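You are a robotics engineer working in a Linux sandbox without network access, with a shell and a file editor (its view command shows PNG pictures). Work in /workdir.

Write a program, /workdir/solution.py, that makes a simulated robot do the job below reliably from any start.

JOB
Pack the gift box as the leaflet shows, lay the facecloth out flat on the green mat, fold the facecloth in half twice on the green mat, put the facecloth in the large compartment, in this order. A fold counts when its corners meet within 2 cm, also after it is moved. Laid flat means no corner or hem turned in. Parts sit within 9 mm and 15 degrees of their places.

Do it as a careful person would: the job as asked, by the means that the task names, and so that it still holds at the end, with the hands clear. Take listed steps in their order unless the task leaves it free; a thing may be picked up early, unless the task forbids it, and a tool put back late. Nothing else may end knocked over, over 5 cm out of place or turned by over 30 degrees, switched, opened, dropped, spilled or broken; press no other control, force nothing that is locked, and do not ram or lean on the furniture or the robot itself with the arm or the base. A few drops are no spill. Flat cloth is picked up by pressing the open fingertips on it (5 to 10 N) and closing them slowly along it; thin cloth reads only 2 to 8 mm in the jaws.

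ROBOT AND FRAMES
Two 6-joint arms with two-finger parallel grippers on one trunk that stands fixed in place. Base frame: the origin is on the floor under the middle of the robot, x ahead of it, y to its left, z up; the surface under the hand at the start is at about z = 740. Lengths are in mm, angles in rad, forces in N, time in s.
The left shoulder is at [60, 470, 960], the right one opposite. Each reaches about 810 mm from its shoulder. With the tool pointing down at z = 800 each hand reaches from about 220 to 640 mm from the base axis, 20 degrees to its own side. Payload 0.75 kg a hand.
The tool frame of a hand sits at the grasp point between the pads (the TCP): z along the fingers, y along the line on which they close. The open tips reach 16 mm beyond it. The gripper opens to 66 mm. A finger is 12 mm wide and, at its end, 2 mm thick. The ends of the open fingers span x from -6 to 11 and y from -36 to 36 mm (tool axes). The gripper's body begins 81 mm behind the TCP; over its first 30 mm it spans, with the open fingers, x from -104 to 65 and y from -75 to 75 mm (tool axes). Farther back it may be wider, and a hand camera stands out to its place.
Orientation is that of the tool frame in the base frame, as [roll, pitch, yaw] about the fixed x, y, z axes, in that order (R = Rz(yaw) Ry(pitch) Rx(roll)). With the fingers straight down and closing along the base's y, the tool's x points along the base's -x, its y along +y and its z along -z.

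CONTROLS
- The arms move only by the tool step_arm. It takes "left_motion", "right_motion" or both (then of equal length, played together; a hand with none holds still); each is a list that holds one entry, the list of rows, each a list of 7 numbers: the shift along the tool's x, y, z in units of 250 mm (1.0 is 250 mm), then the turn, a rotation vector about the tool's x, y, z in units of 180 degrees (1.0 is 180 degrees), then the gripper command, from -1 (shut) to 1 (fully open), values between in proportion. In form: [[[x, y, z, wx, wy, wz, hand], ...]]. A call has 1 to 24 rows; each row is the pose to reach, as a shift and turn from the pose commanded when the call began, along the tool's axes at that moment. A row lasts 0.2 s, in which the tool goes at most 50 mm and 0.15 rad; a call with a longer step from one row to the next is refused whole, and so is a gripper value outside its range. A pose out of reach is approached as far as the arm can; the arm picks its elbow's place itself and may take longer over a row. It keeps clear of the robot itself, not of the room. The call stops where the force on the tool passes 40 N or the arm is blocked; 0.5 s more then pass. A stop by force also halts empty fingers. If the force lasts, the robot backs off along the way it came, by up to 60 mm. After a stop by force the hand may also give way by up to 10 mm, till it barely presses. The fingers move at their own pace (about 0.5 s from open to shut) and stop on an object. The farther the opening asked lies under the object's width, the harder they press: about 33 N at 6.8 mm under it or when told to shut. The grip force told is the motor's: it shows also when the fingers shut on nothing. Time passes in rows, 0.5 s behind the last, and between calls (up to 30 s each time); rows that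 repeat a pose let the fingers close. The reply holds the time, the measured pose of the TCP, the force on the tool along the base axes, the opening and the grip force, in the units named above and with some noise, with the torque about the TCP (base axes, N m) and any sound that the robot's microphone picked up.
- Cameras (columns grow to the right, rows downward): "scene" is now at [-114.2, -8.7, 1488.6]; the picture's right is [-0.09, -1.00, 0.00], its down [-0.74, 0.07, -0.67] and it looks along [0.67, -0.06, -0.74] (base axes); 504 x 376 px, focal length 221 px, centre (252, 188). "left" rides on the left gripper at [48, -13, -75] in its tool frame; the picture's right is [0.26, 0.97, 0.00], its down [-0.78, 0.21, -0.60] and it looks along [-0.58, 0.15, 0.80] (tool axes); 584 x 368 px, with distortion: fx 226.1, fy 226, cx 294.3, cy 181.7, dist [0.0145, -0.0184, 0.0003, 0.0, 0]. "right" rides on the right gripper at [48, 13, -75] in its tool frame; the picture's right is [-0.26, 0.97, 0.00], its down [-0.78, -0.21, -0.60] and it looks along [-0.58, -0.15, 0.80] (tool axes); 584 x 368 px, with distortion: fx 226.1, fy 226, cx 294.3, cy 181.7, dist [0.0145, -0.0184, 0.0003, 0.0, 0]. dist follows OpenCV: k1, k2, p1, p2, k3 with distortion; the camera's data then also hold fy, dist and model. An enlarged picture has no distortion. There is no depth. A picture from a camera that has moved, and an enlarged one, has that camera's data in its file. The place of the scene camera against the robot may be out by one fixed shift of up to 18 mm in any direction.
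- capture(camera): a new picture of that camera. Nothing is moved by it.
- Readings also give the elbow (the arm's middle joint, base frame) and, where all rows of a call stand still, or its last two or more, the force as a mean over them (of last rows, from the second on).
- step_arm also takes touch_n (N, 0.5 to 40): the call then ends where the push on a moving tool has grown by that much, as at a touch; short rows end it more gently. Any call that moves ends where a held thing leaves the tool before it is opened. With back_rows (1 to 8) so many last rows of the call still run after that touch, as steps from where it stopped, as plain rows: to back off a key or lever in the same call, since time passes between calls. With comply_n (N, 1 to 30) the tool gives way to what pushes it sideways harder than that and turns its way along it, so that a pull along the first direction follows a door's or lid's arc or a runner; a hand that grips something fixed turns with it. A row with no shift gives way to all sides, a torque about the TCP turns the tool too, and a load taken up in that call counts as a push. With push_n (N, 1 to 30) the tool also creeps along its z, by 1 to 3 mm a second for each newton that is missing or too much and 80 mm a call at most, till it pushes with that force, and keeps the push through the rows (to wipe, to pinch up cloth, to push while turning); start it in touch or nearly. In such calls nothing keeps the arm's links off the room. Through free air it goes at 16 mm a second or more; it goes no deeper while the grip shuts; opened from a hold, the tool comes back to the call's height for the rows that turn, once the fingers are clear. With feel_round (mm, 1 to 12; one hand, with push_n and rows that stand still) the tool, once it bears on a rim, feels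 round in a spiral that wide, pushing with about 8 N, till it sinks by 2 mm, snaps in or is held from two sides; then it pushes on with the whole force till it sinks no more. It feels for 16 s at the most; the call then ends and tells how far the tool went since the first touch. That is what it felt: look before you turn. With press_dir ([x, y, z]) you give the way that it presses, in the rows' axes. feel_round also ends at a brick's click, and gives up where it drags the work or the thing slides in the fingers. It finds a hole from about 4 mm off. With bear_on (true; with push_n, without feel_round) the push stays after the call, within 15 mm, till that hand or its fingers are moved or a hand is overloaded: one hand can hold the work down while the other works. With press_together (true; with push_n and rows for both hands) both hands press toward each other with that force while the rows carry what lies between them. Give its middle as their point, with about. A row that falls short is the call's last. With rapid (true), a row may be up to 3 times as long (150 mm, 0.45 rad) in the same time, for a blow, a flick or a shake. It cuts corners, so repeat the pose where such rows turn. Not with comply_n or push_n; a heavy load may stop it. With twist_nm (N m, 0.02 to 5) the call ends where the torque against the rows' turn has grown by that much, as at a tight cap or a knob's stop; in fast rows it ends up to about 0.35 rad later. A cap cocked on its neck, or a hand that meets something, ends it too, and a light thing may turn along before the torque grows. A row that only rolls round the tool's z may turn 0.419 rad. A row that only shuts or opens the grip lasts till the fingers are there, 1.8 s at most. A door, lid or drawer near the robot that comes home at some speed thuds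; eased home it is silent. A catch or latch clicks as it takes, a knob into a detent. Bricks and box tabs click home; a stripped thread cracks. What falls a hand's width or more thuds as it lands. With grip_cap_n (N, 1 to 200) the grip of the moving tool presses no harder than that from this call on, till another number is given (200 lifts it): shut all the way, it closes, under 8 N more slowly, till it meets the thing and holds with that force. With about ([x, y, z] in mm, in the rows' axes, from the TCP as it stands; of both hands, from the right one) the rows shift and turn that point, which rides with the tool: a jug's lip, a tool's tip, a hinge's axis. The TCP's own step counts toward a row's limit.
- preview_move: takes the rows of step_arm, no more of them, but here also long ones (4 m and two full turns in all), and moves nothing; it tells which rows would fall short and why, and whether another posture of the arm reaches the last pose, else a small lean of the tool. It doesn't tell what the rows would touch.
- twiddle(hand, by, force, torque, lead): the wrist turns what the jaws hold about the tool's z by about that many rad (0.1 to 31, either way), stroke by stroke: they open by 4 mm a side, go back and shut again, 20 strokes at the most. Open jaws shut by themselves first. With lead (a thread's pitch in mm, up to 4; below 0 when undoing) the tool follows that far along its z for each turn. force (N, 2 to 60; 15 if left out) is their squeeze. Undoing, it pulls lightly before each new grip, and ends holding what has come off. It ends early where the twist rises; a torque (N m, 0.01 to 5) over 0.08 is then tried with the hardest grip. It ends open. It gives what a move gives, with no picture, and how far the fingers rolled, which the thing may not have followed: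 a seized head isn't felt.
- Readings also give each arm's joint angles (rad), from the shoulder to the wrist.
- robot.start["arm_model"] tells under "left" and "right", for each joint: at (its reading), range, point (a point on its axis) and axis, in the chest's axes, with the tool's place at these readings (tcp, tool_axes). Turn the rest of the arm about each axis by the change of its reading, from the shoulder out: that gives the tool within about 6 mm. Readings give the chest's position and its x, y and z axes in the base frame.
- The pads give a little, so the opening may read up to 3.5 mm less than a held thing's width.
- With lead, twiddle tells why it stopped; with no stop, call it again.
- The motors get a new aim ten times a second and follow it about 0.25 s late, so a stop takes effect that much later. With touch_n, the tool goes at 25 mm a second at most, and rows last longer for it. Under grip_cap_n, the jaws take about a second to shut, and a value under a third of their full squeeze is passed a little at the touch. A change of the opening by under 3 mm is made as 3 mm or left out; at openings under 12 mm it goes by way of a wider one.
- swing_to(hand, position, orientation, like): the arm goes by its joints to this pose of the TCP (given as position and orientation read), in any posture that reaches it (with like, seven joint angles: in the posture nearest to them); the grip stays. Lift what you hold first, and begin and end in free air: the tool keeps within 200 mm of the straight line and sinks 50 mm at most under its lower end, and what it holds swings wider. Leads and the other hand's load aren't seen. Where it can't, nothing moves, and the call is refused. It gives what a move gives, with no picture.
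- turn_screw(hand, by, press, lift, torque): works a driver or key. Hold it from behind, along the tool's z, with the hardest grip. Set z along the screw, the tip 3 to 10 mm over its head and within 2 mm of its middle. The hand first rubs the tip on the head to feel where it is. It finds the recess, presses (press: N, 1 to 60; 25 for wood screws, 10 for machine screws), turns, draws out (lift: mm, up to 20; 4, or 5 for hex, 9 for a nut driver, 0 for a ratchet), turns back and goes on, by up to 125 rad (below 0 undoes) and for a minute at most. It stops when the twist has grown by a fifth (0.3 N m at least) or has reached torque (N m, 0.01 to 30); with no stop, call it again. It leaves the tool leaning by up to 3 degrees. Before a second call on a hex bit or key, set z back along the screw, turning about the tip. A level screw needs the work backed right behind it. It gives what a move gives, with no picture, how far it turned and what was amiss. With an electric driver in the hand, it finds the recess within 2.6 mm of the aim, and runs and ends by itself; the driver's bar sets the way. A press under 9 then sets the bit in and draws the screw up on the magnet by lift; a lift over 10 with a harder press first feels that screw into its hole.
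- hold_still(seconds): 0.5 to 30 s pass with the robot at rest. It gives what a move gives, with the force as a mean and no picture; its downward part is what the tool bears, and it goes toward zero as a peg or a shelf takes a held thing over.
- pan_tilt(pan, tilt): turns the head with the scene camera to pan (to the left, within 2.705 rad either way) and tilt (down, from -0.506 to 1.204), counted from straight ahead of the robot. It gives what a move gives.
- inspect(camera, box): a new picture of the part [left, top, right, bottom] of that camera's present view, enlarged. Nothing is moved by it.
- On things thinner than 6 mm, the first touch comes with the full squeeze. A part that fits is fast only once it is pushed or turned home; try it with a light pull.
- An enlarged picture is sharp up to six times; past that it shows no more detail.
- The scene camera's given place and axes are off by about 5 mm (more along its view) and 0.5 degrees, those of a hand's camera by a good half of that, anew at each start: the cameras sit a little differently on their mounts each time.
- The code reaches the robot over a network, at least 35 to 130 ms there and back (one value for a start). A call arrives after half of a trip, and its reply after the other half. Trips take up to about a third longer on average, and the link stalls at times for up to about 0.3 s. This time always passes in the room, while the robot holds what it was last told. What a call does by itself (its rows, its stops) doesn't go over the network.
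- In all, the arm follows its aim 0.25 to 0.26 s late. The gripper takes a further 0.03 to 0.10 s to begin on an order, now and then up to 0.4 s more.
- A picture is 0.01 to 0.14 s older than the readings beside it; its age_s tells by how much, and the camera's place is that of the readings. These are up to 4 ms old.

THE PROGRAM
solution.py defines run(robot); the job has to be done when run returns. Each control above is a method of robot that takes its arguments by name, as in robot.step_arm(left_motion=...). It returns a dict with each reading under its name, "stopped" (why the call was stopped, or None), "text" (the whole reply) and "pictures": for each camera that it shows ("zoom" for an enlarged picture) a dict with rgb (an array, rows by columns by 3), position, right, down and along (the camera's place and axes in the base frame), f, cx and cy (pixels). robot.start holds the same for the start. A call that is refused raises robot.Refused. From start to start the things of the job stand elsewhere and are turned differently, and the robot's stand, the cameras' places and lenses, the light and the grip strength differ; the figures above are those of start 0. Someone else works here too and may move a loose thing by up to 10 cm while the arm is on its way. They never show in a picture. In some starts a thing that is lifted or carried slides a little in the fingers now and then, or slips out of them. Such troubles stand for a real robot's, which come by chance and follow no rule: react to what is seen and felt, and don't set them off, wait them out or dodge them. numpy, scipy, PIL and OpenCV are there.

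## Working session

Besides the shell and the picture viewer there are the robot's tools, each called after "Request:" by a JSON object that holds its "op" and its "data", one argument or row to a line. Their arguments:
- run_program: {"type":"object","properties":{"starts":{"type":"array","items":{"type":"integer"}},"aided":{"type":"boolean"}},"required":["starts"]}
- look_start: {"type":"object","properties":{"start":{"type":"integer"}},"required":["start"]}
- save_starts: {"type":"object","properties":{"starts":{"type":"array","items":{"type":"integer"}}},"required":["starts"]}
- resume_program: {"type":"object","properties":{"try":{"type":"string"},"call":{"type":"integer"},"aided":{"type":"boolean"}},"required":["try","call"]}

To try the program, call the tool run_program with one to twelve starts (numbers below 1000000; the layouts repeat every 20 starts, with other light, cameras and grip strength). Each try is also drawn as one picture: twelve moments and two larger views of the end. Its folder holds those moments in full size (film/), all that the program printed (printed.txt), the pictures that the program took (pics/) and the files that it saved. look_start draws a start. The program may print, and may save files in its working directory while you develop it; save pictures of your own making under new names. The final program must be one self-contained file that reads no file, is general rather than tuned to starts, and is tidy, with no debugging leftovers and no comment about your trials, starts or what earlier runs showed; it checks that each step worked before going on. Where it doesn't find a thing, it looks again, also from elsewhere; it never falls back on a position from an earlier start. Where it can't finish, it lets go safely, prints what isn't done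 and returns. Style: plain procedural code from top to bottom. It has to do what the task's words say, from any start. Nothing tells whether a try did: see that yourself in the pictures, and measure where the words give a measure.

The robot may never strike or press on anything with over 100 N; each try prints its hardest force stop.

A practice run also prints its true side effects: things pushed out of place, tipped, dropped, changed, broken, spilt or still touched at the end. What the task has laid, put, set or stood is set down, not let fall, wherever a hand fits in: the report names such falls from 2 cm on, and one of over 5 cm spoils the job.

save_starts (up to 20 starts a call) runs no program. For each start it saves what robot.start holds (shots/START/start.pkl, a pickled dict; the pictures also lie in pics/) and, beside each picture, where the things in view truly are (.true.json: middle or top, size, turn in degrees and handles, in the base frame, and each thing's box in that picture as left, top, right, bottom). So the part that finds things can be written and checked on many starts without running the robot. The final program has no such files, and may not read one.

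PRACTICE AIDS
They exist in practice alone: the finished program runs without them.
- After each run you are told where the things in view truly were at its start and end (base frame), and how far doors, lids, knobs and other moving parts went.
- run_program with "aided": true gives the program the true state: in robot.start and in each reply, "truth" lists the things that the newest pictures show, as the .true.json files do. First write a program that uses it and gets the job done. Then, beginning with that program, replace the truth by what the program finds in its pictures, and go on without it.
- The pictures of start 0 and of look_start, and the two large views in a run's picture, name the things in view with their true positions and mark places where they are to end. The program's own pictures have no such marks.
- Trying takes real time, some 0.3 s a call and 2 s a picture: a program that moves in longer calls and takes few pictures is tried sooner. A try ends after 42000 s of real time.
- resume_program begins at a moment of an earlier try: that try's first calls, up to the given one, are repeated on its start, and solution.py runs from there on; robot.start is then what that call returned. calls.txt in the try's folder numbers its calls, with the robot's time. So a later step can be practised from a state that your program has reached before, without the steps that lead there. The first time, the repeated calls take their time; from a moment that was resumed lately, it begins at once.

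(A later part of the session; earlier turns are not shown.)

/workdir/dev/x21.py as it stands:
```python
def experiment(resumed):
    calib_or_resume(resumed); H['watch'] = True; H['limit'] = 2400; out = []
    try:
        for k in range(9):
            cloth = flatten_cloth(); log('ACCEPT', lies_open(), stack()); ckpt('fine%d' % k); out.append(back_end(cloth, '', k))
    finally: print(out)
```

```bash
cd /workdir; ls; ls dev; wc -l dev/m*.py dev/x_common.py dev/x18.py dev/x21.py
```

```text
__pycache__
dev
pics
runs
shots
solution.py
start0
v
b.sh
drawtop.py
e1.py
e2.py
e3.py
ed.py
fric0.py
fric1.py
fric2.py
gd.py
harness.py
kin0.py
lay.py
lg.sh
lib0.py
m0_core.py
m1_vision.py
m2_calib.py
m3_goodsee.py
m4_goods.py
m5_clothsee.py
m6_cloth.033.bak
m6_cloth.035.bak
m6_cloth.ctx6.bak
m6_cloth.py
mont.py
off.py
pnp0.py
sheet.py
t1.py
t10.py
t11.py
t12.py
t13.py
t14.py
t15.py
t16.py
t17.py
t18.py
t19.py
t2.py
t20.py
t21.py
t22.py
t23.py
t24.py
t25.py
t26.py
t27.py
t28.py
t29.py
t3.py
t30.py
t31.py
t32.py
t4.py
t5.py
t6.py
t7.py
t8.py
t9.py
tops.py
x1.py
x10.py
x11.py
x12.py
x13.py
x14.py
x15.py
x16.py
x17.py
x18.py
x19.py
x2.py
x20.py
x21.py
x3.py
x4.py
x5.py
x6.py
x7.py
x8.py
x9.py
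x_common.py
   320 dev/m0_core.py
   214 dev/m1_vision.py
   249 dev/m2_calib.py
   305 dev/m3_goodsee.py
   227 dev/m4_goods.py
   239 dev/m5_clothsee.py
   492 dev/m6_cloth.py
    12 dev/mont.py
    57 dev/x_common.py
    29 dev/x18.py
     6 dev/x21.py
  2150 total
```

```bash
cd /workdir; cat dev/m0_core.py dev/m1_vision.py
```

```text
"""Pack the gift box, then flatten the facecloth, fold it twice and put it in the box.

Lengths are in mm, in a frame in which the table top lies at z = TABLE.  A hand pose is
[x, y, z, yaw, lean_x, lean_y] (degrees): the tool points down, is turned by yaw about the
vertical, and its fingers then lean toward (lean_x, lean_y).
"""
import itertools

import cv2
import numpy as np
from scipy import ndimage
from scipy.spatial import distance
from scipy.spatial.transform import Rotation

TABLE = 740.0
TIP = 16.0                                  # the fingertips reach this far beyond the TCP
FINGER = [(16, (-6, 6), 2), (-20, (-9, 13), 17), (-50, (-13, 20), 34), (-68, (-14, 20), 40)]   # z, x span, thickness
ROW_SHIFT, ROW_TURN = 49.0, 0.145             # the most that one row may do
HANDS = ('left', 'right')
MIRROR = {'left': -1.0, 'right': 1.0}       # sense of the waist and roll joints
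JOINTS = [0, 1, 3, 4, 5, 6]                 # the readings that belong to real joints
PARK = {'left': [250, 480, 1080, 0, 0, 0], 'right': [230, -600, 1080, 0, 0, 0]}
DOWN = np.diag([-1.0, 1.0, -1.0])
UP = np.array([0.0, 0.0, 1.0])

S = {}                                      # the robot, and all that has been measured


# ---------------------------------------------------------------- geometry

def vec(*values):
    return np.array(values, float)


def norm(v):
    return float(np.linalg.norm(v))


def unit(v):
    v = np.asarray(v, float)
    return v / (np.linalg.norm(v, axis=-1, keepdims=True) + 1e-12)


def rot(rotation_vector):
    return cv2.Rodrigues(np.asarray(rotation_vector, float))[0]


def rotvec(matrix):
    return cv2.Rodrigues(np.ascontiguousarray(matrix[:3, :3]))[0].ravel()


def rot_y(angle):
    c, s = np.cos(angle), np.sin(angle)
    return np.array([[c, 0, s], [0, 1, 0], [-s, 0, c]])


def rot_z(angle):
    c, s = np.cos(angle), np.sin(angle)
    return np.array([[c, -s, 0], [s, c, 0], [0, 0, 1]])


def frame(rotation, position):
    matrix = np.eye(4)
    matrix[:3, :3], matrix[:3, 3] = rotation, position
    return matrix


def flat_frame(x, y, z, yaw):
    return frame(rot_z(np.radians(yaw)), (x, y, z))


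def carry(matrix, points):
    return np.asarray(points, float) @ matrix[:3, :3].T + matrix[:3, 3]


def wrap(degrees, period=360.0):
    return (degrees + period / 2) % period - period / 2


def bearing(v):
    return float(np.degrees(np.arctan2(v[1], v[0])))


def heading(degrees):
    return vec(np.cos(np.radians(degrees)), np.sin(np.radians(degrees)), 0)


def pose_at(point, yaw=0.0, lean=0.0, toward=None):
    """A hand pose whose fingers lean toward the bearing `toward` (the yaw, if not given)."""
    return np.r_[point, yaw, lean * heading(yaw if toward is None else toward)[:2]]


def shifted(pose, shift):
    return np.r_[pose[:3] + np.asarray(shift, float), pose[3:]]


def pose_frame(pose):
    lean = rot(np.radians([pose[5], -pose[4], 0]))
    return frame(lean @ rot_z(np.radians(pose[3])) @ DOWN, pose[:3])


def frame_pose(hand, matrix):
    """The hand pose of a tool frame, with the yaw on the branch that the wrist can turn to."""
    fingers = matrix[:3, 2]
    lean = np.degrees(np.arccos(np.clip(-fingers[2], -1, 1))) * unit(fingers[:2])
    yaw = bearing(-(rot(np.radians([lean[1], -lean[0], 0])).T @ matrix[:3, 0]))
    outward = bearing(matrix[:3, 3] - S['shoulder'][hand])
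    return np.r_[matrix[:3, 3], outward + wrap(yaw - outward), lean]


# ---------------------------------------------------------------- the arms

def model_tool(hand, q):
    """The tool frame that the robot itself reckons from the joint angles q."""
    upper, bend, fore, palm = S['links']
    waist = rot_z(MIRROR[hand] * q[0])
    forearm = waist @ rot_y(q[1] + q[2])
    tool = forearm @ rot_z(MIRROR[hand] * q[3]) @ rot_y(q[4]) @ rot_z(MIRROR[hand] * q[5])
    wrist = S['shoulder'][hand] + upper * (waist @ rot_y(q[1] + bend))[:, 2] + fore * forearm[:, 2]
    return frame(tool, wrist + palm * tool[:, 2])


def model_joints(hand, tool):
    """The inverse of model_tool, or None where the arm is too short."""
    upper, bend, fore, palm = S['links']
    wrist = tool[:3, 3] - palm * tool[:3, 2] - S['shoulder'][hand]
    span = norm(wrist)
    if span > upper + fore - 0.5:
        return None
    waist = np.arctan2(wrist[1], wrist[0])
    lift = np.arccos(wrist[2] / span) - np.arccos((upper ** 2 + span ** 2 - fore ** 2) / (2 * upper * span))
    elbow = np.arccos((span ** 2 - upper ** 2 - fore ** 2) / (2 * upper * fore))
    rest = (rot_z(waist) @ rot_y(lift + elbow)).T @ tool[:3, :3]
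    roll, spin = np.arctan2(rest[1, 2], rest[0, 2]), np.arctan2(rest[2, 1], -rest[2, 0])
    side = MIRROR[hand]
    return vec(side * waist, lift - bend, elbow + bend, side * roll, np.arccos(np.clip(rest[2, 2], -1, 1)), side * spin)


def true_tool(hand, q, errors=None):
    """Where the tool truly is, given the arm's calibrated joint offsets and mounting."""
    errors = S['errors'][hand] if errors is None else errors
    return arm_mount(hand, errors) @ model_tool(hand, q + errors[:6])


def arm_mount(hand, errors):
    lean = rot([errors[9], errors[10], 0])
    return frame(lean, S['shoulder'][hand] - lean @ S['shoulder'][hand] + errors[6:9])


def joints_for(hand, pose):
    """The joint readings at which the tool truly stands at this pose, or None."""
    errors = S['errors'][hand]
    q = model_joints(hand, np.linalg.inv(arm_mount(hand, errors)) @ pose_frame(pose))
    return None if q is None else q - errors[:6]


def reachable(hand, pose):
    """Whether the pose keeps the arm short of full stretch, of its joint limits and of a straight wrist."""
    q = joints_for(hand, pose)
    if q is None or abs(pose[3] - bearing(pose[:3] - S['shoulder'][hand])) > 175:
        return False
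    low, high = S['limits'][hand]
    return bool(np.all(q > low + 0.1) and np.all(q < high - 0.035) and q[2] > 0.5 and q[4] > 0.2)


def read_tool(hand):
    roll, pitch, yaw = S['reply'][hand + '_orientation']
    return frame(rot_z(yaw) @ rot_y(pitch) @ rot([roll, 0, 0]), S['reply'][hand + '_position'])


def read_joints(hand):
    q = model_joints(hand, read_tool(hand))
    return np.array(S['reply'][hand + '_joint angles'])[JOINTS] if q is None else q


def tool_now(hand):
    return true_tool(hand, read_joints(hand))


def opening(hand):
    return S['reply'][hand + '_grip_width']


def joint_lead(hand, q):
    """How far the command must run ahead of each soft joint to make up for sag and friction."""
    upper, bend, fore, palm = S['links']
    elbow_arm = (fore * np.sin(q[1] + q[2]) + palm / 2 * np.sin(q[1] + q[2] + q[4])) / 1000
    shoulder_arm = elbow_arm + upper * np.sin(q[1] + bend) / 1000
    sag = vec(0, 2 - 44 * shoulder_arm, -36 * elbow_arm, 0, 0, 0)
    friction = vec(4.5, 1 + 25 * shoulder_arm, 10, 3.5, 3.5, 5.5)
    return (sag + friction * S['sliding'][hand]) / 1000 + S['trim'][hand]


def start_robot(robot):
    model = robot.start['arm_model']
    points, at = np.array(model['left']['point']), model['left']['at']
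    upper = points[3] - points[1]
    S.update(robot=robot, reply=robot.start, scene_error=np.zeros(6))
    S['links'] = (norm(upper), np.arccos(upper[2] / norm(upper)) - at[1],
                  norm(points[5] - points[3]), norm(model['left']['tcp'] - points[5]))
    for key in ('shoulder', 'limits', 'errors', 'trim', 'sliding', 'command', 'unsure', 'aim', 'width', 'camera', 'whole',
                'mat_tint', 'skin', 'body', 'goods'):
        S[key] = {}
    for hand in HANDS:
        S['shoulder'][hand] = np.add(model[hand]['point'][1], robot.start['chest position'])
        S['limits'][hand] = np.array(model[hand]['range'])[JOINTS].T
        S['errors'][hand], S['trim'][hand], S['sliding'][hand] = np.zeros(17), np.zeros(6), np.zeros(6)
        S['command'][hand], S['unsure'][hand], S['width'][hand] = read_tool(hand), True, 66.0
        S['aim'][hand] = frame_pose(hand, tool_now(hand))
        S['camera'][hand] = np.linalg.inv(read_tool(hand)) @ told_camera(robot.start['pictures'][hand])
        S['skin'][hand] = np.concatenate(body_parts(hand))


def pin_command(hand):
    """Rows are relative to the commanded pose, which a stop leaves in doubt: command it outright."""
    q = read_joints(hand)
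    S['trim'][hand] = np.zeros(6)
    tool = model_tool(hand, q + joint_lead(hand, q))
    angles = [np.arctan2(tool[2, 1], tool[2, 2]), -np.arcsin(tool[2, 0]), np.arctan2(tool[1, 0], tool[0, 0])]
    try:
        S['reply'] = S['robot'].swing_to(hand=hand, position=tool[:3, 3].tolist(), orientation=np.array(angles).tolist(),
                                         like=S['reply'][hand + '_joint angles'])
    except S['robot'].Refused:
        return
    S['command'][hand], S['unsure'][hand] = tool, bool(S['reply']['stopped'])


def command_frames(hand, poses):
    """The tool frames to command so that the arm truly passes through these poses."""
    frames, last = [S['command'][hand]], read_joints(hand)
    for pose in poses:
        while (q := joints_for(hand, pose)) is None:
            pose = shifted(pose, 3 * unit(S['shoulder'][hand] - pose[:3]))
        S['sliding'][hand] = np.clip(S['sliding'][hand] + (q - last) / 0.001, -1, 1)
        step = np.linalg.inv(frames[-1]) @ model_tool(hand, q + joint_lead(hand, q))
        share = 1 / max(1, norm(step[:3, 3]) / ROW_SHIFT, norm(rotvec(step)) / ROW_TURN)
        frames.append(frames[-1] @ frame(rot(share * rotvec(step)), share * step[:3, 3]))
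        last = q
    return frames[1:]


def send(frames, widths, **options):
    """One step_arm call through a tool frame and an opening per row.  True if nothing stopped it."""
    for hand in frames:
        steps = [np.linalg.inv(S['command'][hand]) @ tool for tool in frames[hand]]
        rows = np.round([[*step[:3, 3] / 250, *rotvec(step) / np.pi, width / 33 - 1] for step, width in zip(steps, widths[hand])], 6)
        options[hand + '_motion'] = [rows.tolist()]
    S['reply'] = S['robot'].step_arm(**options)
    for hand in frames:
        S['command'][hand], S['width'][hand] = frames[hand][-1], widths[hand][-1]
        if S['reply']['stopped'] or norm(read_tool(hand)[:3, 3] - frames[hand][-1][:3, 3]) > 60:
            S['command'][hand], S['aim'][hand] = read_tool(hand), frame_pose(hand, tool_now(hand))
            S['unsure'][hand] = True
    return not S['reply']['stopped']


def play(paths, widths, **options):
    """One call through a hand pose and an opening per row."""
    frames = {hand: command_frames(hand, poses) for hand, poses in paths.items()}
    S['aim'].update({hand: poses[-1] for hand, poses in paths.items()})
    return send(frames, widths, **options)


def move(routes, widths=None, step=30.0, turn=6.0, rest=0, **options):
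    """Take the hands together along straight legs through their waypoints (one or a list each).

    `step` and `turn` are the most that a row may do; `widths` are the openings to reach meanwhile.
    """
    routes = {hand: np.atleast_2d(np.array(route, float)) for hand, route in routes.items()}
    for hand in routes:
        if S['unsure'][hand] and S['aim'][hand][2] > TABLE + 190:
            pin_command(hand)
    paths = {hand: [S['aim'][hand]] for hand in routes}
    for leg in range(max(map(len, routes.values()))):
        spans = {hand: route[min(leg, len(route) - 1)] - paths[hand][-1] for hand, route in routes.items()}
        rows = int(np.ceil(max(max(norm(d[:3]) / step, norm(d[3:]) / turn, 0.5) for d in spans.values())))
        for hand, span in spans.items():
            paths[hand] += [paths[hand][-1] + span * (row + 1) / rows for row in range(rows)]
    jaws = {hand: np.linspace(S['width'][hand], (widths or {}).get(hand, S['width'][hand]), len(path)) for hand, path in paths.items()}
    paths = {hand: path[1:] + path[-1:] * rest for hand, path in paths.items()}
    jaws = {hand: [*jaw[1:], *[jaw[-1]] * rest] for hand, jaw in jaws.items()}
    total = len(next(iter(paths.values())))
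    for rows in np.array_split(np.arange(total), int(np.ceil(total / 24))):
        part = slice(rows[0], rows[-1] + 1)
        if not play({h: paths[h][part] for h in paths}, {h: jaws[h][part] for h in paths}, **options):
            return False
    return True


def go(hand, route, width=None, **options):
    return move({hand: route}, None if width is None else {hand: width}, **options)


def settle(*hands, within=1.0, tries=3):
    """Correct hands in free air until they stand within so many mm of their aims."""
    for attempt in range(tries + 1):
        late = []
        for hand in hands:
            gap = np.linalg.inv(tool_now(hand)) @ pose_frame(S['aim'][hand])
            S['trim'][hand] += np.clip(joints_for(hand, S['aim'][hand]) - read_joints(hand), -0.03, 0.03) * abs(S['sliding'][hand])
            if max(norm(gap[:3, 3]), 80 * norm(rotvec(gap))) > within:
                late.append(hand)
        if not late or attempt == tries:
            return
        move({hand: S['aim'][hand] for hand in hands})


def set_jaws(widths, rows=1, **options):
    """Open or shut hands where they stand, over so many rows."""
    jaws = {hand: [*np.linspace(S['width'][hand], width, rows + 1)[1:], width] for hand, width in widths.items()}
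    return send({hand: [S['command'][hand]] * (rows + 1) for hand in widths}, jaws, **options)


def park(*hands):
    """Raise the hands, then take them out of the head camera's view of the table."""
    routes = {}
    for hand in hands:
        lift = max(0, TABLE + 230 - S['aim'][hand][2])
        routes[hand] = [within_reach(hand, shifted(S['aim'][hand], share * lift * UP)) for share in (0.4, 1)] + [PARK[hand]]
    move(routes)


# ---------------------------------------------------------------- pictures

def told_camera(picture):
    u, _, vt = np.linalg.svd(np.stack([picture['right'], picture['down'], picture['along']], axis=1))
    return frame(u @ vt, picture['position'])


def camera_frame(view, errors=None):
    """Where the camera of a view truly was, given the calibrated errors of the head or of its arm."""
    name = view['name']
    if name == 'scene':
        errors = S['scene_error'] if errors is None else errors
        return frame(rot(errors[3:]) @ view['told'][:3, :3], view['told'][:3, 3] + errors[:3])
    errors = S['errors'][name] if errors is None else errors
    return true_tool(name, view['joints'], errors) @ frame(rot(errors[14:]), errors[11:14]) @ S['camera'][name]


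def make_view(name, picture):
    view = dict(name=name, rgb=picture['rgb'], told=told_camera(picture), dist=picture.get('dist'),
                focal=vec(picture['f'], picture.get('fy', picture['f'])), centre=vec(picture['cx'], picture['cy']) - 0.5)
    if name != 'scene':
        view['joints'] = model_joints(name, view['told'] @ np.linalg.inv(S['camera'][name]))
        view['width'] = opening(name)
    view['frame'] = camera_frame(view)
    return view


def look(name):
    S['whole'][name] = make_view(name, S['robot'].capture(camera=name)['pictures'][name])
    return S['whole'][name]


def look_at(points, margin=20.0, name='scene'):
    """An enlarged picture of these points and their surroundings."""
    whole = dict(S['whole'][name])
    if name != 'scene':
        whole['joints'] = read_joints(name)
    whole['frame'] = camera_frame(whole)
    points = np.atleast_2d(points)
    pixels = project(whole, points)
    pad = margin * whole['focal'][0] / norm(points.mean(0) - whole['frame'][:3, 3])
    size = vec(*whole['rgb'].shape[1::-1])
    box = [*np.clip(pixels.min(0) - pad, 0, size - 30), *np.clip(pixels.max(0) + pad, 30, size)]
    return make_view(name, S['robot'].inspect(camera=name, box=[int(round(edge)) for edge in box])['pictures']['zoom'])


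def project(view, points, camera=None):
    """Pixel coordinates of points; those behind the camera land far outside the picture."""
    camera = view['frame'] if camera is None else camera
    local = (np.asarray(points, float) - camera[:3, 3]) @ camera[:3, :3]
    flat = local[..., :2] / np.maximum(local[..., 2:], 1e-3)
    if view['dist'] is not None:
        k1, k2, p1, p2, k3 = view['dist']
        x, y = np.clip(flat[..., 0], -3, 3), np.clip(flat[..., 1], -3, 3)
        r2 = np.minimum(x * x + y * y, 2.8)
        gain = 1 + r2 * (k1 + r2 * (k2 + r2 * k3))
        flat = np.stack([x * gain + 2 * p1 * x * y + p2 * (r2 + 2 * x * x), y * gain + 2 * p2 * x * y + p1 * (r2 + 2 * y * y)], -1)
    return np.clip(flat * view['focal'] + view['centre'], -5000, 5000)


def sight_lines(view, pixels):
    """Unit directions from the camera through these pixels."""
    flat = (np.asarray(pixels, float) - view['centre']) / view['focal']
    if view['dist'] is not None:
        flat = cv2.undistortPoints(flat.reshape(-1, 1, 2), np.eye(3), np.array(view['dist'], float)).reshape(flat.shape)
    return unit(np.concatenate([flat, np.ones_like(flat[..., :1])], -1) @ view['frame'][:3, :3].T)


def on_level(view, pixels, z):
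    """Where the sight lines through these pixels meet the level z."""
    eye, lines = view['frame'][:3, 3], sight_lines(view, pixels)
    return eye + lines * (z - eye[2]) / lines[..., 2:]


def sample(image, pixels):
    """The image at fractional pixels of any array shape; zero outside it."""
    flat = np.asarray(pixels, np.float32).reshape(-1, 2)
    padded = np.zeros((-(-len(flat) // 1024) * 1024, 2), np.float32)
    padded[:len(flat)] = flat
    values = cv2.remap(np.asarray(image, np.float32), padded.reshape(-1, 1024, 2), None, cv2.INTER_LINEAR)
    return values.reshape(len(padded), -1)[:len(flat)].reshape(np.shape(pixels)[:-1] + image.shape[2:])


def in_picture(view, pixels, border=2):
    return np.all((pixels > border) & (pixels < vec(*view['rgb'].shape[1::-1]) - 1 - border), axis=-1)


def level_grid(x_range, y_range, z, pitch):
    """Points of a level grid, indexed [x, y]."""
    x, y = np.meshgrid(np.arange(*x_range, pitch), np.arange(*y_range, pitch), indexing='ij')
    return np.stack([x, y, np.full_like(x, z, dtype=float)], -1)


def blur(image, sigma):
    return cv2.GaussianBlur(np.asarray(image, np.float32), (0, 0), sigma)


def along_segments(segments, pitch):
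    """Points along the segments, short of their ends, with the direction at each."""
    points, directions = [], []
    for a, b in np.array(segments, float):
        count = max(2, int(norm(b - a) / pitch))
        points += [a + (b - a) * (k + 0.5) / count for k in range(count)]
        directions += [unit(b - a)] * count
    return np.array(points), np.array(directions)


def cross_sections(view, image, points, directions, offsets):
    """The image across the model's edges: pixels, normals and one profile per point."""
    pixels = project(view, points)
    along = unit(project(view, points + directions) - pixels)
    normals = along[:, ::-1] * (-1, 1)
    across = pixels[:, None] + normals[:, None] * offsets[:, None]
    return pixels, normals, sum(sample(image, across + k * along[:, None]) for k in (-1.5, 0, 1.5)) / 3


def peaks(response, offsets, weights=1.0):
    """Offset and height of the best inner maximum in each row of the response."""
    inner = (response[:, 1:-1] >= response[:, :-2]) & (response[:, 1:-1] > response[:, 2:])
    best = ((response * weights)[:, 1:-1] * inner).argmax(1) + 1
    rows = np.arange(len(best))
    before, top, after = (response[rows, best + k] for k in (-1, 0, 1))
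    fraction = np.clip(0.5 * (before - after) / np.minimum(before - 2 * top + after, -1e-9), -1, 1)
    return offsets[best] + fraction * (offsets[1] - offsets[0]), top * inner[rows, best - 1]


def finger_points(width):
    """Corner points of the two fingers in the tool frame, at this opening."""
    shape = vec(*[(x, y + width / 2, z) for z, xs, thick in FINGER for x in xs for y in (0, thick)])
    return shape, shape * (1, -1, 1)


def body_parts(hand='right'):
    """Points on a gripper's camera, wrist and body, in the tool frame."""
    camera = carry(S['camera'][hand], np.concatenate([level_grid((-21, 22), (-21, 22), z, 14).reshape(-1, 3) for z in (0, -25)]))
    wrist = np.array([45 * heading(angle) - z * UP for angle in range(0, 360, 30) for z in (130, 160, 190, 220)])
    return camera, wrist, np.concatenate([level_grid((-104, 66), (-75, 76), z, 18.75).reshape(-1, 3) for z in (-81, -111)])


def hull_mask(view, points, grow=0, camera=None):
    mask = np.zeros(view['rgb'].shape[:2], np.uint8)
    outline = cv2.convexHull(np.round(project(view, points, camera) * 8).astype(np.int32))
    cv2.fillConvexPoly(mask, outline, 1, shift=3)
    if grow:
        cv2.polylines(mask, [outline], True, 1, 2 * grow, shift=3)
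    return mask > 0


def clear_of_fingers(view, margin=10):
    """The pixels that a hand camera's own fingers leave free."""
    clear = np.ones(view['rgb'].shape[:2], bool)
    if view['name'] != 'scene':
        for finger in finger_points(view['width']):
            clear &= ~hull_mask(view, finger, margin, camera_mount(view['name']))
    return clear


def log_colour(view, sigma=0.7):
    return np.log(blur(view['rgb'], sigma) + 8)


def greenness(view, sigma=0.7):
    """log(green / red): high on the mat, near zero on wood and cloth, low on the red box."""
    colour = log_colour(view, sigma)
    return colour[..., 1] - colour[..., 0]


def search_places(scorings, centre, reach, yaws, pitch=4.0):
    """Try a model at every place around `centre`; returns scores [yaw, x, y] and the places.

    A scoring is (view, image, model points, weights): the image is summed over the points.
    """
    count = int(reach / pitch)
    scores = np.zeros((len(yaws), 2 * count + 1, 2 * count + 1), np.float32)
    for view, image, points, weights in scorings:
        pad = int(np.hypot(points[:, 0], points[:, 1]).max() / pitch) + 2
        half = (count + pad + 0.5) * pitch
        for z in np.unique(points[:, 2]):
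            grid = level_grid(*[(c - half + pitch / 2, c + half) for c in centre[:2]], z, pitch)
            layer, chosen = sample(image, project(view, grid)), points[:, 2] == z
            for k, yaw in enumerate(yaws):
                cells = np.round(points[chosen] @ rot_z(np.radians(yaw)).T / pitch).astype(int) + pad
                for (i, j, _), weight in zip(cells, weights[chosen]):
                    scores[k] += weight * layer[i:i + 2 * count + 1, j:j + 2 * count + 1]
    offsets = np.arange(-count, count + 1) * pitch
    return scores, (np.asarray(yaws, float), centre[0] + offsets, centre[1] + offsets)


def best_place(scores, axes):
    k, i, j = np.unravel_index(scores.argmax(), scores.shape)
    return vec(axes[1][i], axes[2][j], axes[0][k]), float(scores[k, i, j])


def camera_mount(hand):
    errors = S['errors'][hand]
    return frame(rot(errors[14:]), errors[11:14]) @ S['camera'][hand]


def camera_pose(hand, eye, target, yaw, dip=17.0):
    """The hand pose that puts its camera at `eye`, with the target `dip` degrees off the fingers' line toward their gap."""
    mount, turn = camera_mount(hand)[:3, 3], rot_z(np.radians(yaw)) @ DOWN
    gaze, wanted = turn @ unit(vec(-np.tan(np.radians(dip)), -mount[1] / 91, 1)), unit(target - eye)
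    turn = rot(unit(np.cross(gaze, wanted)) * np.arccos(np.clip(gaze @ wanted, -1, 1))) @ turn
    return frame_pose(hand, frame(turn, eye - turn @ mount))


def free_margin(hand, pose, points):
    """By how many pixels the points would keep off the picture's edge and the open fingers."""
    view = dict(S['whole'][hand], width=66.0)
    if 'room' not in S['whole'][hand]:
        S['whole'][hand]['room'] = ndimage.distance_transform_edt(np.pad(clear_of_fingers(view, 4), 1))[1:-1, 1:-1]
    return float(sample(S['whole'][hand]['room'], project(view, points, pose_frame(pose) @ camera_mount(hand))).min())
```

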